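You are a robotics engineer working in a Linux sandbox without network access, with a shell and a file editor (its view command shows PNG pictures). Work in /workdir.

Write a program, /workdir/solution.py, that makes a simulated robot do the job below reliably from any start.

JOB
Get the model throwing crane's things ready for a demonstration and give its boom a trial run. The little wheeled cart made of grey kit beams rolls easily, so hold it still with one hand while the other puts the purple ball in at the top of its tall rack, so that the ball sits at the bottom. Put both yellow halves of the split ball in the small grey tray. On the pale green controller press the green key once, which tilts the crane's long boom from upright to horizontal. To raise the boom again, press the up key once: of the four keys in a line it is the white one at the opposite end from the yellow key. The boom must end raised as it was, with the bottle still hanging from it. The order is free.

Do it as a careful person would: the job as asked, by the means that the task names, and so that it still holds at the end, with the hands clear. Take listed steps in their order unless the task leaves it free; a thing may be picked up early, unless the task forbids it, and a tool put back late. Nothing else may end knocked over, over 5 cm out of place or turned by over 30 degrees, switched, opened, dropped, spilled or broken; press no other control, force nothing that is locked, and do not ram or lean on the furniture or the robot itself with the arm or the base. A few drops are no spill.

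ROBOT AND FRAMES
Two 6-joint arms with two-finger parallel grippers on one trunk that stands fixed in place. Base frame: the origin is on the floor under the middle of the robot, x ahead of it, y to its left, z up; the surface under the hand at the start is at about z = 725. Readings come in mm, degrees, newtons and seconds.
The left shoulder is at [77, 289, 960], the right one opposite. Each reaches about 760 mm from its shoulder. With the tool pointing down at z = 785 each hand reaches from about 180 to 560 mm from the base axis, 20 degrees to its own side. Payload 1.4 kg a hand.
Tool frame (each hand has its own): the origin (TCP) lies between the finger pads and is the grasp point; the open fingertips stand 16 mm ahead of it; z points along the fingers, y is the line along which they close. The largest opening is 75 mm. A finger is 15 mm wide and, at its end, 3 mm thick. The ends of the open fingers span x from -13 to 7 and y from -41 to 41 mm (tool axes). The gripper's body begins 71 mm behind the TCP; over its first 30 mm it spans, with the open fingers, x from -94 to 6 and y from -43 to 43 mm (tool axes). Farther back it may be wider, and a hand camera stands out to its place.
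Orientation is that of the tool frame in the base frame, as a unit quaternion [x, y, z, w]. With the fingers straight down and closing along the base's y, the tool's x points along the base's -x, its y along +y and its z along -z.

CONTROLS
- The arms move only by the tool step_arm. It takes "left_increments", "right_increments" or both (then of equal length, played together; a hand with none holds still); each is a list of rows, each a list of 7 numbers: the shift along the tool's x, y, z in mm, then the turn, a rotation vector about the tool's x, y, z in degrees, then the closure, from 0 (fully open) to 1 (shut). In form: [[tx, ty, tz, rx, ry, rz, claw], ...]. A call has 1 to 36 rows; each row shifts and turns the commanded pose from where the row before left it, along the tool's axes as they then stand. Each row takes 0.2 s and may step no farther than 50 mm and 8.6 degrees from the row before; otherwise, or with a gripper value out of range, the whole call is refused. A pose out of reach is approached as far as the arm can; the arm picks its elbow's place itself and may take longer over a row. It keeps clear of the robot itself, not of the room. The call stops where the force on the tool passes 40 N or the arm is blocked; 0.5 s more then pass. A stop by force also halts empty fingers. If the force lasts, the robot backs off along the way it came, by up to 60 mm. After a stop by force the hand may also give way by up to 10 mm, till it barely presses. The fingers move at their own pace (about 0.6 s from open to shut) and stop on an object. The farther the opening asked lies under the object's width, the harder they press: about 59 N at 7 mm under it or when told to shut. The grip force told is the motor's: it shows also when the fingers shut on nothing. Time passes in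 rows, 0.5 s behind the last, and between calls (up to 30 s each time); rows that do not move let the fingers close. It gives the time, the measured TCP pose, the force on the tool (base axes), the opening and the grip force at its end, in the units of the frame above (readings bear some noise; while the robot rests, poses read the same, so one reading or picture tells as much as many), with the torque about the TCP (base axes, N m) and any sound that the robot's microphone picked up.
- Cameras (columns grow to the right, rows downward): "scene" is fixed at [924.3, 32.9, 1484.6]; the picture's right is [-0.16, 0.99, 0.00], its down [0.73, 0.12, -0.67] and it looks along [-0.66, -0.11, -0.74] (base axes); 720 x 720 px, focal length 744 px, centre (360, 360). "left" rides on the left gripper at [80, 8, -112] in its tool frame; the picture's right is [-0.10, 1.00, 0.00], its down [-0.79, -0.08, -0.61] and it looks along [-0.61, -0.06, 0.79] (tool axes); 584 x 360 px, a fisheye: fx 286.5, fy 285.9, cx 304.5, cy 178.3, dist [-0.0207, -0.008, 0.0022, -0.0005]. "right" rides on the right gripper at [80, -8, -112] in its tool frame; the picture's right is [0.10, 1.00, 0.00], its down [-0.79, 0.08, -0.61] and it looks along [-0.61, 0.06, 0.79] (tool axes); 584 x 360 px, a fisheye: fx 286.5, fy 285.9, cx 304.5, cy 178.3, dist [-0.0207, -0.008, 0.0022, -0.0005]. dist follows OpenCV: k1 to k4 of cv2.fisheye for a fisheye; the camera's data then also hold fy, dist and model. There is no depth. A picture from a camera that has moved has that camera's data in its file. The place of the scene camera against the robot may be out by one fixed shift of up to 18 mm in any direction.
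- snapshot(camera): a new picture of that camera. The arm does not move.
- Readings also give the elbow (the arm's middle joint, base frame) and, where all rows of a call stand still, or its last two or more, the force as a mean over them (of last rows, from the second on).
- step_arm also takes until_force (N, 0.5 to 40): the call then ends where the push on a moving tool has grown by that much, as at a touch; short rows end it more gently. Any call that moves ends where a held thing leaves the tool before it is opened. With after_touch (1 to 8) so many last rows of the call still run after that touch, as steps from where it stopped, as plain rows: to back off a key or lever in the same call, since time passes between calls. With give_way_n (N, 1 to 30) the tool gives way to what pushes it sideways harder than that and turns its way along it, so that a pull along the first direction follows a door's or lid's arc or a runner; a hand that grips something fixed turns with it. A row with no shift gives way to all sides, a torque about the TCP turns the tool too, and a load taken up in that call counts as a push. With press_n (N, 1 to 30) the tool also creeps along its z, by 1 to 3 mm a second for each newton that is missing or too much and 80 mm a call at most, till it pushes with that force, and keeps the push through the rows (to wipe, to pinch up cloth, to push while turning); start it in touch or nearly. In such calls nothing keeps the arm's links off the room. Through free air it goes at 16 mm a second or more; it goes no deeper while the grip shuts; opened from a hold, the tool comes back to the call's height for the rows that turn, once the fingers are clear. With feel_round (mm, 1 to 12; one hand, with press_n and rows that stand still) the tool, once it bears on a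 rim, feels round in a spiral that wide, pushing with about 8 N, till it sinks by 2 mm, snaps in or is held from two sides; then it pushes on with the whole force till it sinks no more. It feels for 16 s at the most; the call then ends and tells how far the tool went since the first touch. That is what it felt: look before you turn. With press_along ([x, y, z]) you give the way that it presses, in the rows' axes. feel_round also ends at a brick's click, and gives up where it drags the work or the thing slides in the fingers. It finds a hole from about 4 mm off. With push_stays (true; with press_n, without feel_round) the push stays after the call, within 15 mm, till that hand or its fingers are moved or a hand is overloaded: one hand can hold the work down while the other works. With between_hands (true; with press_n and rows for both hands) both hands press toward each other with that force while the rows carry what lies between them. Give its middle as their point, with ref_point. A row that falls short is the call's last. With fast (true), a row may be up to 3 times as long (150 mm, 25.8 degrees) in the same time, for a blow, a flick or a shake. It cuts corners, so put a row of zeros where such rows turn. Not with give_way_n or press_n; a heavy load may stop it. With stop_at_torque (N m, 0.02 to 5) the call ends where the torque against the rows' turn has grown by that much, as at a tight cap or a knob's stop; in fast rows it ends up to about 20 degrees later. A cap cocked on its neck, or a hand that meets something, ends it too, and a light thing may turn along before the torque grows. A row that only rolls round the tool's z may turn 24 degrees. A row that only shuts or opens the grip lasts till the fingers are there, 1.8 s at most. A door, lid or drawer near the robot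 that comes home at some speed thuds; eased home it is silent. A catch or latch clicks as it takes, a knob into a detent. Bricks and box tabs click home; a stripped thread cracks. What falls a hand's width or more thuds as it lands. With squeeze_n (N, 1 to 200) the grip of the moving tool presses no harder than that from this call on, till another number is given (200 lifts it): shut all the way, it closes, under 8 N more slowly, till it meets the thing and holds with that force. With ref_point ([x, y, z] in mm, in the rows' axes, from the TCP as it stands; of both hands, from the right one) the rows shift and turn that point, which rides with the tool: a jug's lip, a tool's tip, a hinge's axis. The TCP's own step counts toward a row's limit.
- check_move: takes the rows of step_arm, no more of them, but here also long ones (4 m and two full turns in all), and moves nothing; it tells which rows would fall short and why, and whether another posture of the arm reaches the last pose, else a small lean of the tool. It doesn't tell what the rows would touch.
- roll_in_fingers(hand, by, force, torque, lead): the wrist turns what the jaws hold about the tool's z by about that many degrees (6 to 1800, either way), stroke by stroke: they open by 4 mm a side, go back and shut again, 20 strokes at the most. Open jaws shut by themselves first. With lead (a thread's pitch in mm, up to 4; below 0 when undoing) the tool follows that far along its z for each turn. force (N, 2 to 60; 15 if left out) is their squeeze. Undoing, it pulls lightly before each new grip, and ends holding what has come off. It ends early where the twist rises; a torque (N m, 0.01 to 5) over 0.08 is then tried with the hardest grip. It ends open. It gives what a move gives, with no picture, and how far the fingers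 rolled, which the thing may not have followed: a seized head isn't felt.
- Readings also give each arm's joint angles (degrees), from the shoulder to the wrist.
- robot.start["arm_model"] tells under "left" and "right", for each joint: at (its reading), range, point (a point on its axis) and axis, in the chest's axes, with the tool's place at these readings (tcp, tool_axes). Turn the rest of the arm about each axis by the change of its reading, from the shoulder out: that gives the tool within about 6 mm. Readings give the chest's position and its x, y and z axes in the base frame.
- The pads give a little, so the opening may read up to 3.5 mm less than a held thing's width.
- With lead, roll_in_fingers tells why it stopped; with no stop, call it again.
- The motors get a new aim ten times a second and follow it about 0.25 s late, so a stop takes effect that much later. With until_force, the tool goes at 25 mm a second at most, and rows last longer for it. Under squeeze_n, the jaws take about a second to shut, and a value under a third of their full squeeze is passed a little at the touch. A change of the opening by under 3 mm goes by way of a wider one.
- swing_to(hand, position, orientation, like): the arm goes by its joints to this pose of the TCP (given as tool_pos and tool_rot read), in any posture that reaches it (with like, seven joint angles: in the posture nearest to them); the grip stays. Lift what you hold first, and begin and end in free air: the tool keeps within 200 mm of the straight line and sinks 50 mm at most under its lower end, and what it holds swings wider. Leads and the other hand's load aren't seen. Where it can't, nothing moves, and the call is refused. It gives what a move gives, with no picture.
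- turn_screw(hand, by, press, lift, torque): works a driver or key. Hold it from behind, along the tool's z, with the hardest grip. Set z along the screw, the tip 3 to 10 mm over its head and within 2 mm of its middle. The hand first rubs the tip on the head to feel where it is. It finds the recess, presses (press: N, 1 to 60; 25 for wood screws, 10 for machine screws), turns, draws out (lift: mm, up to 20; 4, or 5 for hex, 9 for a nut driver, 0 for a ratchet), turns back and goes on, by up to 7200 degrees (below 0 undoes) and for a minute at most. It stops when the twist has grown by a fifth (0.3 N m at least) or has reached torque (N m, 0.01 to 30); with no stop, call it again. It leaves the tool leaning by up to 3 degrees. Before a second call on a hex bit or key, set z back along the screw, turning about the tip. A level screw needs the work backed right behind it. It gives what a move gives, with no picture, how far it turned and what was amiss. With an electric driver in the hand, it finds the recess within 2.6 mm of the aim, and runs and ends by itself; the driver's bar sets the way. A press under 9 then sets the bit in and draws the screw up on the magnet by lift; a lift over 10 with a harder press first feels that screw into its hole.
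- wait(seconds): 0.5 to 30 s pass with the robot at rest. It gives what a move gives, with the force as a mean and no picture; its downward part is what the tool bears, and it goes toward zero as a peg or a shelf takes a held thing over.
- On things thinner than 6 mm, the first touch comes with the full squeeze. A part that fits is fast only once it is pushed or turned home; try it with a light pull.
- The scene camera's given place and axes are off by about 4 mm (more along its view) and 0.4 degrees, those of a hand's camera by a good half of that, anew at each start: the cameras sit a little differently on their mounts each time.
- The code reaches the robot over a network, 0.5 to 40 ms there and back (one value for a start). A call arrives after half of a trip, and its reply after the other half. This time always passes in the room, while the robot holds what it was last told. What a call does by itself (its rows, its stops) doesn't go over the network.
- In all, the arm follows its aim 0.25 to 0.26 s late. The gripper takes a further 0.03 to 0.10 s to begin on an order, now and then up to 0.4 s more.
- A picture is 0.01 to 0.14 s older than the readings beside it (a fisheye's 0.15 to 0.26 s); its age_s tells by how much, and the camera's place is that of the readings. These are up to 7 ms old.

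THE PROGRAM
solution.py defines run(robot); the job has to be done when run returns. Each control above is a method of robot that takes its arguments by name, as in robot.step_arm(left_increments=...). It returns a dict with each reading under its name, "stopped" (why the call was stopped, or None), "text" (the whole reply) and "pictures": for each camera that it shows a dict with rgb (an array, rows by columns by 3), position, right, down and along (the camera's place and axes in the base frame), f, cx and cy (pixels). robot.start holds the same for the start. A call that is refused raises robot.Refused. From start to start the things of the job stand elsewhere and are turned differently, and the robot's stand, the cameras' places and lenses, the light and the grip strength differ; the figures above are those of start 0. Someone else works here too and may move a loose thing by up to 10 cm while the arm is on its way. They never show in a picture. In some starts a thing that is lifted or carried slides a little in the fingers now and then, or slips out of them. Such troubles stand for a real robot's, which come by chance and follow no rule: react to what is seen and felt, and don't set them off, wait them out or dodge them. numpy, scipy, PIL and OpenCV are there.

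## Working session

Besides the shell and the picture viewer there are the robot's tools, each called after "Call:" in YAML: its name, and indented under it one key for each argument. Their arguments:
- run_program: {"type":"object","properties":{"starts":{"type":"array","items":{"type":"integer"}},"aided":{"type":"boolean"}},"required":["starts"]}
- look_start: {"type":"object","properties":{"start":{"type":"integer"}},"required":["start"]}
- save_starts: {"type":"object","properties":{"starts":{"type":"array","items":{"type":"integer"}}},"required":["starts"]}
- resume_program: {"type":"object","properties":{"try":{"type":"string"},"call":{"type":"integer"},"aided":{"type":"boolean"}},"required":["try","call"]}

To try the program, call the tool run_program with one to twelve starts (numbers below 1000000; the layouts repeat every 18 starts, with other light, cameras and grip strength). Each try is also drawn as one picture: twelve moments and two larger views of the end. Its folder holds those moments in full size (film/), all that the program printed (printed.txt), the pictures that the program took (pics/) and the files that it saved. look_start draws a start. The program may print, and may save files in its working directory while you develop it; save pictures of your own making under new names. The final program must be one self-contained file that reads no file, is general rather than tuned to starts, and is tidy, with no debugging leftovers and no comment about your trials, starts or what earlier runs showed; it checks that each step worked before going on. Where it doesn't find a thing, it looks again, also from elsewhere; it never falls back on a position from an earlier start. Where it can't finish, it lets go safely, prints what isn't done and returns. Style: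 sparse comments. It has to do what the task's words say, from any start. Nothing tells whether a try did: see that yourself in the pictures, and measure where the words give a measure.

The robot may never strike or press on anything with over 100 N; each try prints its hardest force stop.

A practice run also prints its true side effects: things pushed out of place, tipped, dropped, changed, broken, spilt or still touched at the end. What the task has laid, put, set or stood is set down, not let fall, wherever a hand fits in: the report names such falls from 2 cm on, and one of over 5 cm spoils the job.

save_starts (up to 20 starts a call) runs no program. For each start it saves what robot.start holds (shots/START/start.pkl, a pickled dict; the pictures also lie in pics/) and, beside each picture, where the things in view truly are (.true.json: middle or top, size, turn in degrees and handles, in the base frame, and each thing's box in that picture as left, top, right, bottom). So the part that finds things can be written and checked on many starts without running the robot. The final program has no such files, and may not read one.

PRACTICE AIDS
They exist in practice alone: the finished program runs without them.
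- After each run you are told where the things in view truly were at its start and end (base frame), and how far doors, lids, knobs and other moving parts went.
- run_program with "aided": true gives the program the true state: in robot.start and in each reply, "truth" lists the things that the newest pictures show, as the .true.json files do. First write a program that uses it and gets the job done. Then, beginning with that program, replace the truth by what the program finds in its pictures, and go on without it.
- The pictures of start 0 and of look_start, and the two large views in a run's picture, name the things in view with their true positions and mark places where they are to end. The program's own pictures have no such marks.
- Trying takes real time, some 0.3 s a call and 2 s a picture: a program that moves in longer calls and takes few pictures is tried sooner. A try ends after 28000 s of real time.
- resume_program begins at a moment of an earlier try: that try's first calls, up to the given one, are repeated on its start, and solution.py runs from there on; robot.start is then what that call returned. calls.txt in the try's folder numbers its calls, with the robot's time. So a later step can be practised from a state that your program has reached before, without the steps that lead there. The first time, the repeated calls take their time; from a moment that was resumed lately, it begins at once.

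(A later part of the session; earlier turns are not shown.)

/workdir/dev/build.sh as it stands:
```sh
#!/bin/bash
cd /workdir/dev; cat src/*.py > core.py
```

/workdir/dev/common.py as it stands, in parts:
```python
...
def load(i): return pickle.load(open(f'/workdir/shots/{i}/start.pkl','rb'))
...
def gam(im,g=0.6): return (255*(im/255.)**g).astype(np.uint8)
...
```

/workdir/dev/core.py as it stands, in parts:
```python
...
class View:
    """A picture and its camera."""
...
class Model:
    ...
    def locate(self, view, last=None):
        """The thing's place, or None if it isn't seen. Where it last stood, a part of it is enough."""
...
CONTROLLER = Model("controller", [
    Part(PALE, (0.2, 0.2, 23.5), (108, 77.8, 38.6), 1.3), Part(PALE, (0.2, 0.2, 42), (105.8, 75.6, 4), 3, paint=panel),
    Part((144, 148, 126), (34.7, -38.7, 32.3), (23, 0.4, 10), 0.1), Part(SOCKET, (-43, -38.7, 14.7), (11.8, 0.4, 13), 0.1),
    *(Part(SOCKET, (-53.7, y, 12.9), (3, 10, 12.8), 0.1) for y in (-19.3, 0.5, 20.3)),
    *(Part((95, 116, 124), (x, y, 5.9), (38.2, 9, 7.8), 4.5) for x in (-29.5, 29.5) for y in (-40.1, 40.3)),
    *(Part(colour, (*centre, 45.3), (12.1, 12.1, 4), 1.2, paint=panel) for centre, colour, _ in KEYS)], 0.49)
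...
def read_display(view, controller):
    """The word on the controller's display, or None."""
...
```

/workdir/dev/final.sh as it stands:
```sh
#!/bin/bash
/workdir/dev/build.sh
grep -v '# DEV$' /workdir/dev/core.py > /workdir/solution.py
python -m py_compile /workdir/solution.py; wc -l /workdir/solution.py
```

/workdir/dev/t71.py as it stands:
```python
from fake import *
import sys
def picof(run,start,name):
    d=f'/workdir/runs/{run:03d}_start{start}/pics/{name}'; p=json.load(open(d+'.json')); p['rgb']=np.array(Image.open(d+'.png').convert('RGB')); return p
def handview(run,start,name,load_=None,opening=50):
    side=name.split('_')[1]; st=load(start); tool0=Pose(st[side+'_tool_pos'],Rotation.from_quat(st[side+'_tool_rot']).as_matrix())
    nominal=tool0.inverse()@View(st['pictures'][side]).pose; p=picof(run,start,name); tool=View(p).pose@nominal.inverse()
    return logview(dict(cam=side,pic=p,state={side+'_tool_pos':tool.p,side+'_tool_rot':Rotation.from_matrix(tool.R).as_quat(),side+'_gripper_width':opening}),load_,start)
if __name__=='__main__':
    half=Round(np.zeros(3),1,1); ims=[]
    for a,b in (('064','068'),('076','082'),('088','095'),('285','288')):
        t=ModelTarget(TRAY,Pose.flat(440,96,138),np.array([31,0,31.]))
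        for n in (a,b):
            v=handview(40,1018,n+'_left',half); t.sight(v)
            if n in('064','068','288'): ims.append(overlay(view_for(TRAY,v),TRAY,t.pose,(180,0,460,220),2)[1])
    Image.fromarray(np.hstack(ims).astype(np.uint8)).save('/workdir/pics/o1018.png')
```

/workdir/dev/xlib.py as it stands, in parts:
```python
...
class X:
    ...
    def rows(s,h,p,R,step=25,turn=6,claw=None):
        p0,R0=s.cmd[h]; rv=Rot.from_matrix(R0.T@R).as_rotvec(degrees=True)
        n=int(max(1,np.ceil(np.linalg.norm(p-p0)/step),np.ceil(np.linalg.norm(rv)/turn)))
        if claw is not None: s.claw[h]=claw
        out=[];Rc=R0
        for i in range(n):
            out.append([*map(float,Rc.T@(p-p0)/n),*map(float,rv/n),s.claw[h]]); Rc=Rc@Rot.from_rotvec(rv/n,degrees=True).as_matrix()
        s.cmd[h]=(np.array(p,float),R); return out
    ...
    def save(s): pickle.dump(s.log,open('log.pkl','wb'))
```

```bash
cd /workdir/dev; cat > t72.py <<'E'
from fake import *
import sys,re
run=int(sys.argv[1]); rows=[]
def pic(f):
    p=json.load(open(f[:-4]+'.json')); p['rgb']=np.array(Image.open(f).convert('RGB')); return p
for d in sorted(glob.glob(f'/workdir/runs/{run:03d}_*')):
    fs=sorted(glob.glob(d+'/pics/*_scene.png')); v0=View(pic(fs[0])); place=CONTROLLER.locate(v0) or CONTROLLER.locate(View(pic(fs[-1])))
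    words=[read_display(View(pic(f)),place) if place else None for f in fs]
    print(d[-4:],[f'{os.path.basename(f)[:3]}:{w}' for f,w in zip(fs,words)][-8:],flush=True)
    lv=[f for f,w in zip(fs,words) if w=='LEVEL']
    ims=[cv2.resize(gam(pic(f)['rgb'],.75),(210,210),interpolation=cv2.INTER_AREA) for f in (fs[0],lv[-1] if lv else fs[-4],fs[-1])]
    im=np.hstack(ims).copy(); cv2.putText(im,d[-4:],(2,14),0,.5,(255,255,0)); rows.append(im)
rows+=[np.zeros_like(rows[0])]*(len(rows)%2)
Image.fromarray(np.vstack([np.hstack(rows[i:i+2]) for i in range(0,len(rows),2)])).save(f'/workdir/pics/boom{run}.png')
E
timeout 500 python t72.py 40
```

```text
1010 ['074:UP', '075:UP', '136:UP', '151:LEVEL', '153:LEVEL', '168:UP', '171:UP', '172:UP']
1011 ['071:UP', '072:UP', '140:UP', '155:LEVEL', '157:LEVEL', '175:UP', '178:UP', '179:UP']
1012 ['101:UP', '102:UP', '158:UP', '173:LEVEL', '175:LEVEL', '197:UP', '200:UP', '201:UP']
1013 ['069:UP', '071:UP', '136:UP', '151:LEVEL', '153:LEVEL', '168:UP', '171:UP', '172:UP']
1014 ['080:UP', '082:UP', '145:UP', '160:LEVEL', '162:LEVEL', '179:UP', '182:UP', '183:UP']
1015 ['093:UP', '094:UP', '158:UP', '177:LEVEL', '179:LEVEL', '196:UP', '199:UP', '200:UP']
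1016 ['079:UP', '081:UP', '131:UP', '146:LEVEL', '148:LEVEL', '165:UP', '168:UP', '169:UP']
1017 ['112:UP', '165:UP', '180:LEVEL', '182:LEVEL', '198:UP', '201:UP', '202:UP', '206:UP']
1018 ['221:UP', '235:LEVEL', '237:LEVEL', '251:UP', '254:UP', '259:UP', '296:UP', '297:UP']
1019 ['087:UP', '088:UP', '145:UP', '160:None', '166:LEVEL', '181:None', '187:UP', '188:UP']
1020 ['062:UP', '064:UP', '115:UP', '133:LEVEL', '135:LEVEL', '150:UP', '153:UP', '154:UP']
1021 ['069:UP', '071:UP', '122:UP', '137:LEVEL', '139:LEVEL', '156:UP', '159:UP', '160:UP']
```

View /workdir/pics/boom40.png

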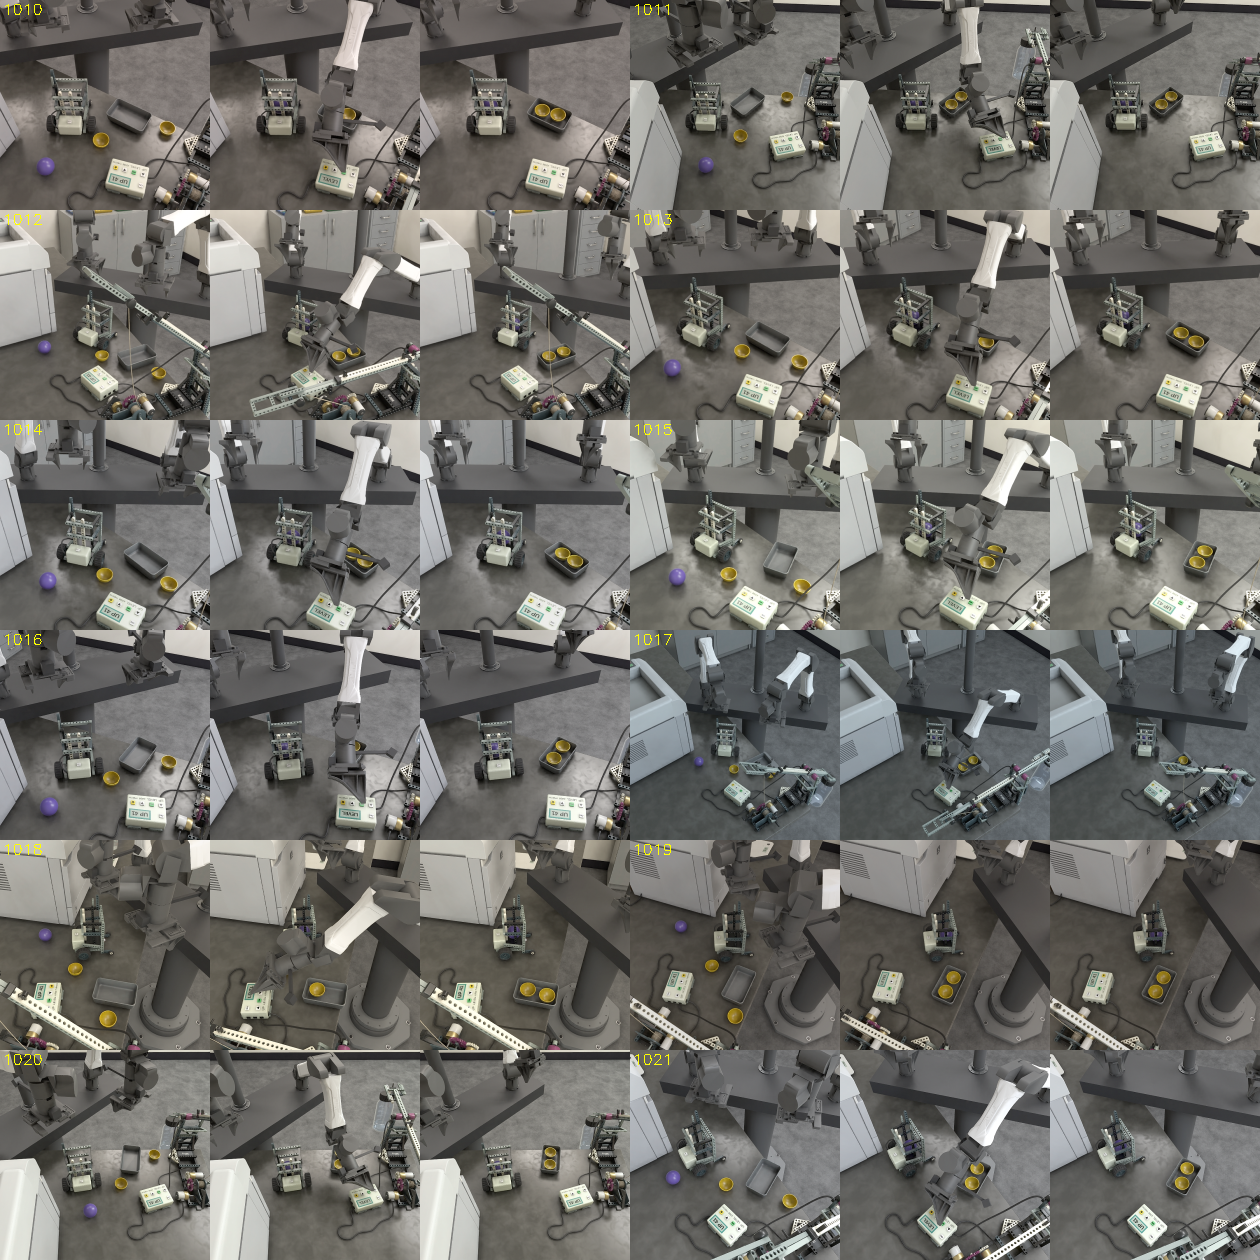

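```bash
cd /workdir/dev; ./final.sh; cp -r src src_041; diff ../solution.py ../runs/040_start1018/solution.py
```

```text
1429 /workdir/solution.py
943c943
<         pose, match = max((self.model.fit(view, self.pose, sigmas[first:]) for first in (0, 2)), key=lambda fit: fit[1])
---
>         pose, match = self.model.fit(view, self.pose, sigmas)
```

Call:
run_program:
  starts: [1022,1023,1024,1025,1026,1027,1028,1029,1030,1031,1032,1033]

```text
start 1022: the program ran to its end; ended at 377 s after 168 calls; force stops 0; side effects: none; picture: runs/042_start1022/film.png
truly, at the start (base frame, mm): ball cart middle [353.0, -144.0, 834.0], turned -105.0 degrees; plastic ball middle [525.0, -288.0, 751.0], turned 155.0 degrees; cart ball rack top [344.0, -147.0, 770.0], turned -105.0 degrees; half of a split ball middle [495.0, 115.0, 738.0], turned -63.0 degrees; grey scrap tray top [400.0, 52.0, 728.0], turned 131.0 degrees; half of a split ball middle [467.0, -71.0, 738.0], turned -135.0 degrees; level key middle [604.0, -6.0, 770.0], slid to -0.0 (shut 0.0, open 2.0); up key middle [617.0, 17.0, 770.0], slid to -0.0 (shut 0.0, open 2.0); cart lamp key middle [408.0, -158.0, 796.0], slid to -0.0 (shut 0.0, open 2.0); ball gate middle [313.0, -136.0, 781.0], turned to 0.0 degrees (shut 0.0, open 95.0); cart wheel middle [370.0, -218.0, 753.0], turned to 0.0 degrees (shut 0.0, open 360.0); cart front wheel middle [271.0, -177.0, 736.0], turned to 0.0 degrees (shut 0.0, open 360.0); scrap tray middle [400.0, 52.0, 742.0], turned 131.0 degrees; cart wheel middle [405.0, -88.0, 753.0], turned to 0.0 degrees (shut 0.0, open 360.0); cart front wheel middle [298.0, -74.0, 736.0], turned to 0.0 degrees (shut 0.0, open 360.0); angle sensor cable middle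 [551.0, 147.0, 810.0]
truly, at the end (base frame, mm): ball cart middle [355.0, -145.0, 834.0], turned -104.0 degrees; plastic ball middle [349.0, -148.0, 796.0], turned -56.0 degrees; cart ball rack top [345.0, -148.0, 770.0], turned -104.0 degrees; half of a split ball middle [413.0, 26.0, 742.0], turned -133.0 degrees; grey scrap tray top [400.0, 48.0, 728.0], turned 131.0 degrees; half of a split ball middle [382.0, 77.0, 742.0], turned -107.0 degrees; level key middle [604.0, -6.0, 770.0], slid to -0.0 (shut 0.0, open 2.0); up key middle [617.0, 17.0, 770.0], slid to -0.0 (shut 0.0, open 2.0); ball gate middle [315.0, -138.0, 781.0], turned to -0.0 degrees (shut 0.0, open 95.0); printer front flap middle [244.0, -491.0, 935.0], turned to -0.0 degrees (shut 0.0, open 88.0); cart front wheel middle [273.0, -179.0, 736.0], turned to -10.9 degrees (shut 0.0, open 360.0); cart lamp key middle [410.0, -159.0, 796.0], slid to -0.0 (shut 0.0, open 2.0); cart wheel middle [373.0, -218.0, 753.0], turned to -5.5 degrees (shut 0.0, open 360.0); cart front wheel middle [299.0, -75.0, 736.0], turned to 4.9 degrees (shut 0.0, open 360.0); cart wheel middle [406.0, -89.0, 753.0], turned to -3.3 degrees (shut 0.0, open 360.0); long boom middle [584.0, 250.0, 977.0], turned to -0.0 degrees (shut 0.0, open 54.0)
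truly, parts that move: level key slides from 0 (shut) to 2 (open) mm: -0 at the start, -0 to 2 on the way, -0 at the end; up key slides from 0 (shut) to 2 (open) mm: -0 at the start, -0 to 2 on the way, -0 at the end; cart lamp key slides from 0 (shut) to 2 (open) mm: -0 at the start, -0 to -0 on the way, -0 at the end; ball gate turns from 0 (shut) to 95 (open) degrees: 0 at the start, 0 to 0 on the way, -0 at the end; cart wheel turns from 0 (shut) to 360 (open) degrees: 0 at the start, 0 to 0 on the way, 0 at the end; cart front wheel turns from 0 (shut) to 360 (open) degrees: 0 at the start, 0 to 0 on the way, 0 at the end; cart wheel turns from 0 (shut) to 360 (open) degrees: 0 at the start, 0 to 0 on the way, 0 at the end; cart front wheel turns from 0 (shut) to 360 (open) degrees: 0 at the start, 0 to 0 on the way, 0 at the end
clear_halves: the half is not where it was
All done.

start 1023: the program ran to its end; ended at 327 s after 144 calls; force stops 0; side effects: none; picture: runs/042_start1023/film.png
truly, at the start (base frame, mm): ball cart middle [362.0, -216.0, 834.0], turned -118.0 degrees; plastic ball middle [518.0, -300.0, 751.0], turned 158.0 degrees; cart ball rack top [352.0, -217.0, 770.0], turned -118.0 degrees; half of a split ball middle [498.0, 123.0, 738.0], turned 9.0 degrees; grey scrap tray top [445.0, -3.0, 728.0], turned -42.0 degrees; half of a split ball middle [502.0, -106.0, 738.0], turned -135.0 degrees; level key middle [640.0, -41.0, 770.0], slid to -0.0 (shut 0.0, open 2.0); up key middle [652.0, -18.0, 770.0], slid to -0.0 (shut 0.0, open 2.0); ball gate middle [325.0, -199.0, 781.0], turned to 0.0 degrees (shut 0.0, open 95.0); cart lamp key middle [412.0, -243.0, 796.0], slid to -0.0 (shut 0.0, open 2.0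); cart front wheel middle [325.0, -135.0, 736.0], turned to 0.0 degrees (shut 0.0, open 360.0); scrap tray middle [445.0, -3.0, 742.0], turned -42.0 degrees; cart front wheel middle [274.0, -229.0, 736.0], turned to 0.0 degrees (shut 0.0, open 360.0); cart wheel middle [425.0, -174.0, 753.0], turned to 0.0 degrees (shut 0.0, open 360.0); cart wheel middle [362.0, -292.0, 753.0], turned to 0.0 degrees (shut 0.0, open 360.0); angle sensor cable middle [586.0, 112.0, 810.0]
truly, at the end (base frame, mm): ball cart middle [365.0, -218.0, 834.0], turned -118.0 degrees; plastic ball middle [357.0, -218.0, 796.0], turned -38.0 degrees; cart ball rack top [355.0, -219.0, 770.0], turned -118.0 degrees; half of a split ball middle [471.0, -27.0, 742.0], turned -112.0 degrees; grey scrap tray top [443.0, -5.0, 728.0], turned -41.0 degrees; half of a split ball middle [424.0, 14.0, 742.0], turned -19.0 degrees; level key middle [640.0, -41.0, 770.0], slid to -0.0 (shut 0.0, open 2.0); up key middle [652.0, -18.0, 770.0], slid to -0.0 (shut 0.0, open 2.0); ball gate middle [328.0, -201.0, 781.0], turned to 0.0 degrees (shut 0.0, open 95.0); cart front wheel middle [277.0, -231.0, 736.0], turned to -18.0 degrees (shut 0.0, open 360.0); cart lamp key middle [415.0, -244.0, 796.0], slid to -0.0 (shut 0.0, open 2.0); cart wheel middle [365.0, -294.0, 753.0], turned to -7.7 degrees (shut 0.0, open 360.0); cart front wheel middle [327.0, -137.0, 736.0], turned to -6.6 degrees (shut 0.0, open 360.0); printer front flap middle [280.0, -526.0, 935.0], turned to -0.0 degrees (shut 0.0, open 88.0); cart wheel middle [428.0, -175.0, 753.0], turned to -7.3 degrees (shut 0.0, open 360.0); long boom middle [619.0, 215.0, 977.0], turned to -0.0 degrees (shut 0.0, open 54.0)
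truly, parts that move: level key slides from 0 (shut) to 2 (open) mm: -0 at the start, -0 to 2 on the way, -0 at the end; up key slides from 0 (shut) to 2 (open) mm: -0 at the start, -0 to 2 on the way, -0 at the end; ball gate turns from 0 (shut) to 95 (open) degrees: 0 at the start, 0 to 0 on the way, 0 at the end; cart lamp key slides from 0 (shut) to 2 (open) mm: -0 at the start, -0 to -0 on the way, -0 at the end; cart front wheel turns from 0 (shut) to 360 (open) degrees: 0 at the start, 0 to 0.2 on the way, 0.2 at the end; cart front wheel turns from 0 (shut) to 360 (open) degrees: 0 at the start, -0.3 to 0 on the way, -0.3 at the end; cart wheel turns from 0 (shut) to 360 (open) degrees: 0 at the start, 0 to 0 on the way, 0 at the end; cart wheel turns from 0 (shut) to 360 (open) degrees: 0 at the start, -0.2 to 0 on the way, -0.2 at the end
All done.

start 1024: the program ran to its end; ended at 296 s after 145 calls; force stops 0; side effects: none; picture: runs/042_start1024/film.png
truly, at the start (base frame, mm): ball cart middle [389.0, -108.0, 834.0], turned -105.0 degrees; plastic ball middle [547.0, -298.0, 751.0], turned 109.0 degrees; cart ball rack top [379.0, -112.0, 770.0], turned -105.0 degrees; half of a split ball middle [532.0, 178.0, 738.0], turned 44.0 degrees; grey scrap tray top [431.0, 78.0, 728.0], turned -135.0 degrees; half of a split ball middle [502.0, -35.0, 738.0], turned -135.0 degrees; level key middle [640.0, 30.0, 770.0], slid to -0.0 (shut 0.0, open 2.0); up key middle [652.0, 52.0, 770.0], slid to -0.0 (shut 0.0, open 2.0); ball gate middle [348.0, -101.0, 781.0], turned to 0.0 degrees (shut 0.0, open 95.0); cart lamp key middle [443.0, -123.0, 796.0], slid to -0.0 (shut 0.0, open 2.0); scrap tray middle [431.0, 78.0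, 742.0], turned -135.0 degrees; cart front wheel middle [306.0, -142.0, 736.0], turned to 0.0 degrees (shut 0.0, open 360.0); cart front wheel middle [334.0, -38.0, 736.0], turned to 0.0 degrees (shut 0.0, open 360.0); cart wheel middle [406.0, -182.0, 753.0], turned to 0.0 degrees (shut 0.0, open 360.0); cart wheel middle [440.0, -53.0, 753.0], turned to 0.0 degrees (shut 0.0, open 360.0); angle sensor cable middle [586.0, 183.0, 810.0]
truly, at the end (base frame, mm): ball cart middle [389.0, -109.0, 834.0], turned -105.0 degrees; plastic ball middle [378.0, -113.0, 796.0], turned -153.0 degrees; cart ball rack top [379.0, -112.0, 770.0], turned -105.0 degrees; half of a split ball middle [453.0, 103.0, 742.0], turned 3.0 degrees; grey scrap tray top [431.0, 78.0, 728.0], turned -135.0 degrees; half of a split ball middle [406.0, 62.0, 742.0], turned -112.0 degrees; level key middle [640.0, 30.0, 770.0], slid to -0.0 (shut 0.0, open 2.0); up key middle [652.0, 52.0, 770.0], slid to -0.0 (shut 0.0, open 2.0); printer front flap middle [279.0, -456.0, 935.0], turned to -0.0 degrees (shut 0.0, open 88.0); ball gate middle [348.0, -101.0, 781.0], turned to 0.0 degrees (shut 0.0, open 95.0); cart front wheel middle [306.0, -142.0, 736.0], turned to -0.1 degrees (shut 0.0, open 360.0); cart wheel middle [405.0, -183.0, 753.0], turned to -2.2 degrees (shut 0.0, open 360.0); cart lamp key middle [443.0, -124.0, 796.0], slid to -0.0 (shut 0.0, open 2.0); cart front wheel middle [334.0, -38.0, 736.0], turned to -1.1 degrees (shut 0.0, open 360.0); scrap tray middle [431.0, 78.0, 742.0], turned -135.0 degrees; cart wheel middle [441.0, -53.0, 753.0], turned to -2.2 degrees (shut 0.0, open 360.0)
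truly, parts that move: level key slides from 0 (shut) to 2 (open) mm: -0 at the start, -0 to 2 on the way, -0 at the end; up key slides from 0 (shut) to 2 (open) mm: -0 at the start, -0 to 2 on the way, -0 at the end; ball gate turns from 0 (shut) to 95 (open) degrees: 0 at the start, 0 to 0 on the way, 0 at the end; cart lamp key slides from 0 (shut) to 2 (open) mm: -0 at the start, -0 to -0 on the way, -0 at the end; cart front wheel turns from 0 (shut) to 360 (open) degrees: 0 at the start, -1.8 to 0 on the way, -0.1 at the end; cart front wheel turns from 0 (shut) to 360 (open) degrees: 0 at the start, -1.7 to 0 on the way, -1.1 at the end; cart wheel turns from 0 (shut) to 360 (open) degrees: 0 at the start, 0 to 0 on the way, 0 at the end; cart wheel turns from 0 (shut) to 360 (open) degrees: 0 at the start, 0 to 0 on the way, 0 at the end
All done.

start 1025: the program ran to its end; ended at 322 s after 150 calls; force stops 0; side effects: none; picture: runs/042_start1025/film.png
truly, at the start (base frame, mm): ball cart middle [389.0, -108.0, 834.0], turned -105.0 degrees; plastic ball middle [586.0, -237.0, 751.0], turned 22.0 degrees; cart ball rack top [379.0, -112.0, 770.0], turned -105.0 degrees; half of a split ball middle [503.0, 182.0, 738.0], turned 85.0 degrees; grey scrap tray top [431.0, 78.0, 728.0], turned -135.0 degrees; half of a split ball middle [502.0, -35.0, 738.0], turned -135.0 degrees; level key middle [640.0, 30.0, 770.0], slid to -0.0 (shut 0.0, open 2.0); up key middle [652.0, 52.0, 770.0], slid to -0.0 (shut 0.0, open 2.0); cart lamp key middle [443.0, -123.0, 796.0], slid to -0.0 (shut 0.0, open 2.0); ball gate middle [348.0, -101.0, 781.0], turned to 0.0 degrees (shut 0.0, open 95.0); cart wheel middle [406.0, -182.0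, 753.0], turned to 0.0 degrees (shut 0.0, open 360.0); cart front wheel middle [306.0, -142.0, 736.0], turned to 0.0 degrees (shut 0.0, open 360.0); scrap tray middle [431.0, 78.0, 742.0], turned -135.0 degrees; cart wheel middle [440.0, -53.0, 753.0], turned to 0.0 degrees (shut 0.0, open 360.0); cart front wheel middle [334.0, -38.0, 736.0], turned to 0.0 degrees (shut 0.0, open 360.0); printer front flap middle [279.0, -456.0, 935.0], turned to -0.0 degrees (shut 0.0, open 88.0)
truly, at the end (base frame, mm): ball cart middle [385.0, -110.0, 834.0], turned -102.0 degrees; plastic ball middle [370.0, -115.0, 796.0], turned 125.0 degrees; cart ball rack top [376.0, -114.0, 770.0], turned -102.0 degrees; half of a split ball middle [449.0, 101.0, 742.0], turned 52.0 degrees; grey scrap tray top [430.0, 78.0, 728.0], turned -136.0 degrees; half of a split ball middle [398.0, 60.0, 742.0], turned -120.0 degrees; level key middle [639.0, 30.0, 770.0], slid to -0.0 (shut 0.0, open 2.0); up key middle [652.0, 52.0, 770.0], slid to -0.0 (shut 0.0, open 2.0); printer front flap middle [279.0, -456.0, 935.0], turned to -0.0 degrees (shut 0.0, open 88.0); ball gate middle [344.0, -105.0, 781.0], turned to 0.0 degrees (shut 0.0, open 95.0); cart front wheel middle [304.0, -147.0, 736.0], turned to 12.6 degrees (shut 0.0, open 360.0); cart wheel middle [406.0, -183.0, 753.0], turned to -1.1 degrees (shut 0.0, open 360.0); cart lamp key middle [440.0, -122.0, 796.0], slid to -0.0 (shut 0.0, open 2.0); cart front wheel middle [326.0, -43.0, 736.0], turned to 32.5 degrees (shut 0.0, open 360.0); cart wheel middle [434.0, -52.0, 753.0], turned to 10.9 degrees (shut 0.0, open 360.0); scrap tray middle [430.0, 78.0, 742.0], turned -136.0 degrees
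truly, parts that move: level key slides from 0 (shut) to 2 (open) mm: -0 at the start, -0 to 2 on the way, -0 at the end; up key slides from 0 (shut) to 2 (open) mm: -0 at the start, -0 to 2 on the way, -0 at the end; cart lamp key slides from 0 (shut) to 2 (open) mm: -0 at the start, -0 to -0 on the way, -0 at the end; ball gate turns from 0 (shut) to 95 (open) degrees: 0 at the start, 0 to 0 on the way, 0 at the end; cart wheel turns from 0 (shut) to 360 (open) degrees: 0 at the start, 0 to 0 on the way, 0 at the end; cart front wheel turns from 0 (shut) to 360 (open) degrees: 0 at the start, 0 to 0 on the way, 0 at the end; cart wheel turns from 0 (shut) to 360 (open) degrees: 0 at the start, -1.1 to 0 on the way, -1 at the end; cart front wheel turns from 0 (shut) to 360 (open) degrees: 0 at the start, 0 to 0 on the way, 0 at the end
Not as asked: the UP key bounced and clicked 2 times.
All done.

start 1026: the program ran to its end; ended at 378 s after 168 calls; force stops 0; side effects: none; picture: runs/042_start1026/film.png
truly, at the start (base frame, mm): ball cart middle [323.0, -133.0, 834.0], turned -87.0 degrees; plastic ball middle [499.0, -235.0, 751.0], turned -77.0 degrees; cart ball rack top [315.0, -140.0, 770.0], turned -87.0 degrees; half of a split ball middle [525.0, 155.0, 738.0], turned -55.0 degrees; grey scrap tray top [431.0, 78.0, 728.0], turned -135.0 degrees; half of a split ball middle [502.0, -35.0, 738.0], turned -135.0 degrees; level key middle [640.0, 30.0, 770.0], slid to -0.0 (shut 0.0, open 2.0); up key middle [652.0, 52.0, 770.0], slid to -0.0 (shut 0.0, open 2.0); ball gate middle [282.0, -139.0, 781.0], turned to 0.0 degrees (shut 0.0, open 95.0); cart lamp key middle [379.0, -131.0, 796.0], slid to -0.0 (shut 0.0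, open 2.0); scrap tray middle [431.0, 78.0, 742.0], turned -135.0 degrees; cart wheel middle [362.0, -198.0, 753.0], turned to 0.0 degrees (shut 0.0, open 360.0); cart front wheel middle [254.0, -190.0, 736.0], turned to 0.0 degrees (shut 0.0, open 360.0); cart wheel middle [355.0, -65.0, 753.0], turned to 0.0 degrees (shut 0.0, open 360.0); cart front wheel middle [249.0, -83.0, 736.0], turned to 0.0 degrees (shut 0.0, open 360.0); printer front flap middle [279.0, -456.0, 935.0], turned to -0.0 degrees (shut 0.0, open 88.0)
truly, at the end (base frame, mm): ball cart middle [323.0, -134.0, 834.0], turned -87.0 degrees; plastic ball middle [314.0, -142.0, 796.0], turned 58.0 degrees; cart ball rack top [315.0, -140.0, 770.0], turned -87.0 degrees; half of a split ball middle [422.0, 54.0, 742.0], turned 160.0 degrees; grey scrap tray top [438.0, 71.0, 728.0], turned -132.0 degrees; half of a split ball middle [466.0, 97.0, 742.0], turned -165.0 degrees; level key middle [640.0, 30.0, 770.0], slid to -0.0 (shut 0.0, open 2.0); up key middle [652.0, 52.0, 770.0], slid to -0.0 (shut 0.0, open 2.0); printer front flap middle [279.0, -456.0, 935.0], turned to -0.0 degrees (shut 0.0, open 88.0); ball gate middle [282.0, -139.0, 781.0], turned to 0.0 degrees (shut 0.0, open 95.0); cart lamp key middle [379.0, -131.0, 796.0], slid to -0.0 (shut 0.0, open 2.0); cart front wheel middle [255.0, -191.0, 736.0], turned to 1.2 degrees (shut 0.0, open 360.0); cart wheel middle [362.0, -199.0, 753.0], turned to -3.2 degrees (shut 0.0, open 360.0); cart front wheel middle [249.0, -85.0, 736.0], turned to 3.1 degrees (shut 0.0, open 360.0); cart wheel middle [355.0, -65.0, 753.0], turned to -1.3 degrees (shut 0.0, open 360.0); scrap tray middle [438.0, 71.0, 742.0], turned -132.0 degrees
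truly, parts that move: level key slides from 0 (shut) to 2 (open) mm: -0 at the start, -0 to 2 on the way, -0 at the end; up key slides from 0 (shut) to 2 (open) mm: -0 at the start, -0 to 2 on the way, -0 at the end; ball gate turns from 0 (shut) to 95 (open) degrees: 0 at the start, 0 to 0 on the way, 0 at the end; cart lamp key slides from 0 (shut) to 2 (open) mm: -0 at the start, -0 to -0 on the way, -0 at the end; cart wheel turns from 0 (shut) to 360 (open) degrees: 0 at the start, -0.5 to 0 on the way, -0.5 at the end; cart front wheel turns from 0 (shut) to 360 (open) degrees: 0 at the start, -0.8 to 0 on the way, -0.8 at the end; cart wheel turns from 0 (shut) to 360 (open) degrees: 0 at the start, -1.4 to 0 on the way, -1.3 at the end; cart front wheel turns from 0 (shut) to 360 (open) degrees: 0 at the start, 0 to 0 on the way, 0 at the end
clear_halves: the half is not where it was
All done.

start 1027: the program ran to its end; ended at 317 s after 145 calls; force stops 0; side effects: none; picture: runs/042_start1027/film.png
truly, at the start (base frame, mm): ball cart middle [424.0, -144.0, 834.0], turned -105.0 degrees; plastic ball middle [589.0, -303.0, 751.0], turned 25.0 degrees; cart ball rack top [414.0, -147.0, 770.0], turned -105.0 degrees; half of a split ball middle [550.0, 150.0, 738.0], turned 45.0 degrees; grey scrap tray top [483.0, 53.0, 728.0], turned -69.0 degrees; half of a split ball middle [551.0, -88.0, 738.0], turned 39.0 degrees; level key middle [675.0, -6.0, 770.0], slid to -0.0 (shut 0.0, open 2.0); up key middle [687.0, 17.0, 770.0], slid to -0.0 (shut 0.0, open 2.0); ball gate middle [384.0, -136.0, 781.0], turned to 0.0 degrees (shut 0.0, open 95.0); cart front wheel middle [341.0, -177.0, 736.0], turned to 0.0 degrees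 (shut 0.0, open 360.0); cart lamp key middle [479.0, -158.0, 796.0], slid to -0.0 (shut 0.0, open 2.0); scrap tray middle [483.0, 53.0, 742.0], turned -69.0 degrees; cart front wheel middle [369.0, -74.0, 736.0], turned to 0.0 degrees (shut 0.0, open 360.0); cart wheel middle [441.0, -218.0, 753.0], turned to 0.0 degrees (shut 0.0, open 360.0); cart wheel middle [476.0, -88.0, 753.0], turned to 0.0 degrees (shut 0.0, open 360.0); printer front flap middle [315.0, -491.0, 935.0], turned to -0.0 degrees (shut 0.0, open 88.0)
truly, at the end (base frame, mm): ball cart middle [428.0, -146.0, 834.0], turned -104.0 degrees; plastic ball middle [419.0, -149.0, 796.0], turned 139.0 degrees; cart ball rack top [418.0, -149.0, 770.0], turned -104.0 degrees; half of a split ball middle [488.0, 21.0, 742.0], turned -22.0 degrees; grey scrap tray top [481.0, 52.0, 728.0], turned -68.0 degrees; half of a split ball middle [475.0, 82.0, 742.0], turned 126.0 degrees; level key middle [675.0, -6.0, 770.0], slid to -0.0 (shut 0.0, open 2.0); up key middle [687.0, 17.0, 770.0], slid to -0.0 (shut 0.0, open 2.0); printer front flap middle [315.0, -491.0, 935.0], turned to -0.0 degrees (shut 0.0, open 88.0); ball gate middle [388.0, -139.0, 781.0], turned to 0.0 degrees (shut 0.0, open 95.0); cart front wheel middle [346.0, -180.0, 736.0], turned to -22.5 degrees (shut 0.0, open 360.0); cart wheel middle [446.0, -219.0, 753.0], turned to -11.1 degrees (shut 0.0, open 360.0); cart lamp key middle [483.0, -159.0, 796.0], slid to -0.0 (shut 0.0, open 2.0); cart front wheel middle [372.0, -76.0, 736.0], turned to -4.2 degrees (shut 0.0, open 360.0); cart wheel middle [479.0, -89.0, 753.0], turned to -7.4 degrees (shut 0.0, open 360.0); scrap tray middle [481.0, 52.0, 742.0], turned -68.0 degrees
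truly, parts that move: level key slides from 0 (shut) to 2 (open) mm: -0 at the start, -0 to 2 on the way, -0 at the end; up key slides from 0 (shut) to 2 (open) mm: -0 at the start, -0 to 2 on the way, -0 at the end; ball gate turns from 0 (shut) to 95 (open) degrees: 0 at the start, 0 to 0 on the way, 0 at the end; cart front wheel turns from 0 (shut) to 360 (open) degrees: 0 at the start, 0 to 0 on the way, 0 at the end; cart lamp key slides from 0 (shut) to 2 (open) mm: -0 at the start, -0 to -0 on the way, -0 at the end; cart front wheel turns from 0 (shut) to 360 (open) degrees: 0 at the start, -0.8 to 0 on the way, -0.8 at the end; cart wheel turns from 0 (shut) to 360 (open) degrees: 0 at the start, -0.8 to 0 on the way, -0.8 at the end; cart wheel turns from 0 (shut) to 360 (open) degrees: 0 at the start, -0.4 to 0 on the way, -0.4 at the end
All done.

start 1028: the program ran to its end; ended at 313 s after 148 calls; force stops 0; side effects: none; picture: runs/042_start1028/film.png
truly, at the start (base frame, mm): ball cart middle [424.0, -144.0, 834.0], turned -105.0 degrees; plastic ball middle [590.0, -250.0, 751.0], turned -118.0 degrees; cart ball rack top [414.0, -147.0, 770.0], turned -105.0 degrees; half of a split ball middle [542.0, 152.0, 738.0], turned -117.0 degrees; grey scrap tray top [467.0, 42.0, 728.0], turned -135.0 degrees; half of a split ball middle [537.0, -71.0, 738.0], turned -135.0 degrees; level key middle [675.0, -6.0, 770.0], slid to -0.0 (shut 0.0, open 2.0); up key middle [687.0, 17.0, 770.0], slid to -0.0 (shut 0.0, open 2.0); ball gate middle [384.0, -136.0, 781.0], turned to 0.0 degrees (shut 0.0, open 95.0); cart lamp key middle [479.0, -158.0, 796.0], slid to -0.0 (shut 0.0, open 2.0); cart front wheel middle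 [341.0, -177.0, 736.0], turned to 0.0 degrees (shut 0.0, open 360.0); cart wheel middle [441.0, -218.0, 753.0], turned to 0.0 degrees (shut 0.0, open 360.0); cart front wheel middle [369.0, -74.0, 736.0], turned to 0.0 degrees (shut 0.0, open 360.0); cart wheel middle [476.0, -88.0, 753.0], turned to 0.0 degrees (shut 0.0, open 360.0); scrap tray middle [467.0, 42.0, 742.0], turned -135.0 degrees; printer front flap middle [315.0, -491.0, 935.0], turned to -0.0 degrees (shut 0.0, open 88.0)
truly, at the end (base frame, mm): ball cart middle [424.0, -144.0, 834.0], turned -105.0 degrees; plastic ball middle [416.0, -147.0, 796.0], turned -174.0 degrees; cart ball rack top [414.0, -148.0, 770.0], turned -105.0 degrees; half of a split ball middle [489.0, 69.0, 742.0], turned -154.0 degrees; grey scrap tray top [467.0, 42.0, 728.0], turned -135.0 degrees; half of a split ball middle [443.0, 24.0, 742.0], turned -118.0 degrees; level key middle [675.0, -6.0, 770.0], slid to -0.0 (shut 0.0, open 2.0); up key middle [687.0, 17.0, 770.0], slid to -0.0 (shut 0.0, open 2.0); printer front flap middle [315.0, -491.0, 935.0], turned to -0.0 degrees (shut 0.0, open 88.0); ball gate middle [383.0, -137.0, 781.0], turned to 0.0 degrees (shut 0.0, open 95.0); cart front wheel middle [341.0, -178.0, 736.0], turned to 1.8 degrees (shut 0.0, open 360.0); cart wheel middle [441.0, -218.0, 753.0], turned to 0.1 degrees (shut 0.0, open 360.0); cart lamp key middle [478.0, -158.0, 796.0], slid to -0.0 (shut 0.0, open 2.0); cart front wheel middle [368.0, -74.0, 736.0], turned to 3.9 degrees (shut 0.0, open 360.0); cart wheel middle [475.0, -88.0, 753.0], turned to 1.0 degrees (shut 0.0, open 360.0); scrap tray middle [467.0, 42.0, 742.0], turned -135.0 degrees
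truly, parts that move: level key slides from 0 (shut) to 2 (open) mm: -0 at the start, -0 to 2 on the way, -0 at the end; up key slides from 0 (shut) to 2 (open) mm: -0 at the start, -0 to 2 on the way, -0 at the end; ball gate turns from 0 (shut) to 95 (open) degrees: 0 at the start, 0 to 0 on the way, 0 at the end; cart lamp key slides from 0 (shut) to 2 (open) mm: -0 at the start, -0 to -0 on the way, -0 at the end; cart front wheel turns from 0 (shut) to 360 (open) degrees: 0 at the start, 0 to 0 on the way, 0 at the end; cart wheel turns from 0 (shut) to 360 (open) degrees: 0 at the start, -0.8 to 0.1 on the way, 0.1 at the end; cart front wheel turns from 0 (shut) to 360 (open) degrees: 0 at the start, -0.9 to 0 on the way, -0.9 at the end; cart wheel turns from 0 (shut) to 360 (open) degrees: 0 at the start, -0.4 to 0 on the way, -0.4 at the end
All done.

start 1029: the program ran to its end; ended at 352 s after 152 calls; force stops 0; side effects: none; picture: runs/042_start1029/film.png
truly, at the start (base frame, mm): ball cart middle [347.0, -122.0, 834.0], turned -133.0 degrees; plastic ball middle [513.0, -254.0, 751.0], turned -46.0 degrees; cart ball rack top [337.0, -120.0, 770.0], turned -133.0 degrees; half of a split ball middle [490.0, 193.0, 738.0], turned -108.0 degrees; grey scrap tray top [402.0, 44.0, 728.0], turned 94.0 degrees; half of a split ball middle [503.0, -88.0, 738.0], turned -94.0 degrees; level key middle [640.0, 30.0, 770.0], slid to -0.0 (shut 0.0, open 2.0); up key middle [652.0, 52.0, 770.0], slid to -0.0 (shut 0.0, open 2.0); ball gate middle [315.0, -96.0, 781.0], turned to 0.0 degrees (shut 0.0, open 95.0); cart lamp key middle [388.0, -160.0, 796.0], slid to -0.0 (shut 0.0, open 2.0); scrap tray middle [402.0,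 44.0, 742.0], turned 94.0 degrees; cart front wheel middle [331.0, -34.0, 736.0], turned to 0.0 degrees (shut 0.0, open 360.0); cart wheel middle [327.0, -195.0, 753.0], turned to 0.0 degrees (shut 0.0, open 360.0); cart front wheel middle [258.0, -112.0, 736.0], turned to 0.0 degrees (shut 0.0, open 360.0); cart wheel middle [419.0, -97.0, 753.0], turned to 0.0 degrees (shut 0.0, open 360.0); angle sensor cable middle [586.0, 183.0, 810.0]
truly, at the end (base frame, mm): ball cart middle [345.0, -122.0, 834.0], turned -131.0 degrees; plastic ball middle [334.0, -119.0, 796.0], turned 43.0 degrees; cart ball rack top [335.0, -121.0, 770.0], turned -131.0 degrees; half of a split ball middle [400.0, 15.0, 742.0], turned 173.0 degrees; grey scrap tray top [400.0, 44.0, 728.0], turned 94.0 degrees; half of a split ball middle [395.0, 79.0, 742.0], turned -3.0 degrees; level key middle [639.0, 30.0, 770.0], slid to -0.0 (shut 0.0, open 2.0); up key middle [652.0, 52.0, 770.0], slid to -0.0 (shut 0.0, open 2.0); printer front flap middle [279.0, -456.0, 935.0], turned to -0.0 degrees (shut 0.0, open 88.0); cart lamp key middle [388.0, -159.0, 796.0], slid to -0.0 (shut 0.0, open 2.0); ball gate middle [312.0, -98.0, 781.0], turned to -0.0 degrees (shut 0.0, open 95.0); cart wheel middle [328.0, -196.0, 753.0], turned to -2.1 degrees (shut 0.0, open 360.0); cart front wheel middle [256.0, -116.0, 736.0], turned to 17.6 degrees (shut 0.0, open 360.0); cart wheel middle [416.0, -95.0, 753.0], turned to 8.3 degrees (shut 0.0, open 360.0); cart front wheel middle [326.0, -35.0, 736.0], turned to 17.7 degrees (shut 0.0, open 360.0); scrap tray middle [400.0, 44.0, 742.0], turned 94.0 degrees
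truly, parts that move: level key slides from 0 (shut) to 2 (open) mm: -0 at the start, -0 to 2 on the way, -0 at the end; up key slides from 0 (shut) to 2 (open) mm: -0 at the start, -0 to 2 on the way, -0 at the end; ball gate turns from 0 (shut) to 95 (open) degrees: 0 at the start, 0 to 0 on the way, -0 at the end; cart lamp key slides from 0 (shut) to 2 (open) mm: -0 at the start, -0 to -0 on the way, -0 at the end; cart front wheel turns from 0 (shut) to 360 (open) degrees: 0 at the start, -2.3 to 0 on the way, -2.3 at the end; cart wheel turns from 0 (shut) to 360 (open) degrees: 0 at the start, -0.3 to 1.8 on the way, -0.3 at the end; cart front wheel turns from 0 (shut) to 360 (open) degrees: 0 at the start, 0 to 0 on the way, 0 at the end; cart wheel turns from 0 (shut) to 360 (open) degrees: 0 at the start, -1.1 to 0 on the way, -1.1 at the end
All done.

start 1030: the program ran to its end; ended at 307 s after 138 calls; force stops 0; side effects: none; picture: runs/042_start1030/film.png
truly, at the start (base frame, mm): ball cart middle [389.0, -108.0, 834.0], turned -105.0 degrees; plastic ball middle [544.0, -268.0, 751.0], turned -145.0 degrees; cart ball rack top [379.0, -112.0, 770.0], turned -105.0 degrees; half of a split ball middle [518.0, 191.0, 738.0], turned -32.0 degrees; grey scrap tray top [461.0, 93.0, 728.0], turned -43.0 degrees; half of a split ball middle [502.0, -35.0, 738.0], turned -135.0 degrees; level key middle [640.0, 30.0, 770.0], slid to -0.0 (shut 0.0, open 2.0); up key middle [652.0, 52.0, 770.0], slid to -0.0 (shut 0.0, open 2.0); ball gate middle [348.0, -101.0, 781.0], turned to 0.0 degrees (shut 0.0, open 95.0); cart lamp key middle [443.0, -123.0, 796.0], slid to -0.0 (shut 0.0, open 2.0); cart front wheel middle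 [306.0, -142.0, 736.0], turned to 0.0 degrees (shut 0.0, open 360.0); cart wheel middle [406.0, -182.0, 753.0], turned to 0.0 degrees (shut 0.0, open 360.0); cart front wheel middle [334.0, -38.0, 736.0], turned to 0.0 degrees (shut 0.0, open 360.0); cart wheel middle [440.0, -53.0, 753.0], turned to 0.0 degrees (shut 0.0, open 360.0); scrap tray middle [461.0, 93.0, 742.0], turned -43.0 degrees; angle sensor cable middle [586.0, 183.0, 810.0]
truly, at the end (base frame, mm): ball cart middle [387.0, -108.0, 834.0], turned -104.0 degrees; plastic ball middle [377.0, -114.0, 796.0], turned -26.0 degrees; cart ball rack top [377.0, -112.0, 770.0], turned -104.0 degrees; half of a split ball middle [475.0, 61.0, 742.0], turned -74.0 degrees; grey scrap tray top [459.0, 87.0, 728.0], turned -41.0 degrees; half of a split ball middle [423.0, 104.0, 742.0], turned -35.0 degrees; level key middle [640.0, 30.0, 770.0], slid to -0.0 (shut 0.0, open 2.0); up key middle [652.0, 52.0, 770.0], slid to -0.0 (shut 0.0, open 2.0); printer front flap middle [279.0, -456.0, 935.0], turned to -0.0 degrees (shut 0.0, open 88.0); ball gate middle [346.0, -101.0, 781.0], turned to 0.0 degrees (shut 0.0, open 95.0); cart front wheel middle [304.0, -143.0, 736.0], turned to 11.0 degrees (shut 0.0, open 360.0); cart wheel middle [405.0, -182.0, 753.0], turned to 2.1 degrees (shut 0.0, open 360.0); cart lamp key middle [442.0, -122.0, 796.0], slid to -0.0 (shut 0.0, open 2.0); cart front wheel middle [331.0, -39.0, 736.0], turned to 24.1 degrees (shut 0.0, open 360.0); cart wheel middle [438.0, -52.0, 753.0], turned to 4.9 degrees (shut 0.0, open 360.0); scrap tray middle [459.0, 87.0, 742.0], turned -41.0 degrees
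truly, parts that move: level key slides from 0 (shut) to 2 (open) mm: -0 at the start, -0 to 2 on the way, -0 at the end; up key slides from 0 (shut) to 2 (open) mm: -0 at the start, -0 to 2 on the way, -0 at the end; ball gate turns from 0 (shut) to 95 (open) degrees: 0 at the start, 0 to 0 on the way, 0 at the end; cart lamp key slides from 0 (shut) to 2 (open) mm: -0 at the start, -0 to -0 on the way, -0 at the end; cart front wheel turns from 0 (shut) to 360 (open) degrees: 0 at the start, -1.4 to 0 on the way, -1.4 at the end; cart wheel turns from 0 (shut) to 360 (open) degrees: 0 at the start, -0.6 to 0 on the way, -0.3 at the end; cart front wheel turns from 0 (shut) to 360 (open) degrees: 0 at the start, -1.1 to 0 on the way, -1.1 at the end; cart wheel turns from 0 (shut) to 360 (open) degrees: 0 at the start, 0 to 0 on the way, 0 at the end
All done.

start 1031: the program ran to its end; ended at 327 s after 150 calls; force stops 0; side effects: none; picture: runs/042_start1031/film.png
truly, at the start (base frame, mm): ball cart middle [367.0, -137.0, 834.0], turned -128.0 degrees; plastic ball middle [524.0, -240.0, 751.0], turned 93.0 degrees; cart ball rack top [356.0, -136.0, 770.0], turned -128.0 degrees; half of a split ball middle [541.0, 159.0, 738.0], turned -81.0 degrees; grey scrap tray top [431.0, 78.0, 728.0], turned -135.0 degrees; half of a split ball middle [477.0, -16.0, 738.0], turned 46.0 degrees; level key middle [640.0, 30.0, 770.0], slid to -0.0 (shut 0.0, open 2.0); up key middle [652.0, 52.0, 770.0], slid to -0.0 (shut 0.0, open 2.0); cart lamp key middle [411.0, -172.0, 796.0], slid to -0.0 (shut 0.0, open 2.0); ball gate middle [332.0, -114.0, 781.0], turned to 0.0 degrees (shut 0.0, open 95.0); cart wheel middle [354.0, -212.0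, 753.0], turned to 0.0 degrees (shut 0.0, open 360.0); cart wheel middle [436.0, -106.0, 753.0], turned to 0.0 degrees (shut 0.0, open 360.0); cart front wheel middle [278.0, -135.0, 736.0], turned to 0.0 degrees (shut 0.0, open 360.0); scrap tray middle [431.0, 78.0, 742.0], turned -135.0 degrees; cart front wheel middle [343.0, -51.0, 736.0], turned to 0.0 degrees (shut 0.0, open 360.0); printer front flap middle [279.0, -456.0, 935.0], turned to -0.0 degrees (shut 0.0, open 88.0)
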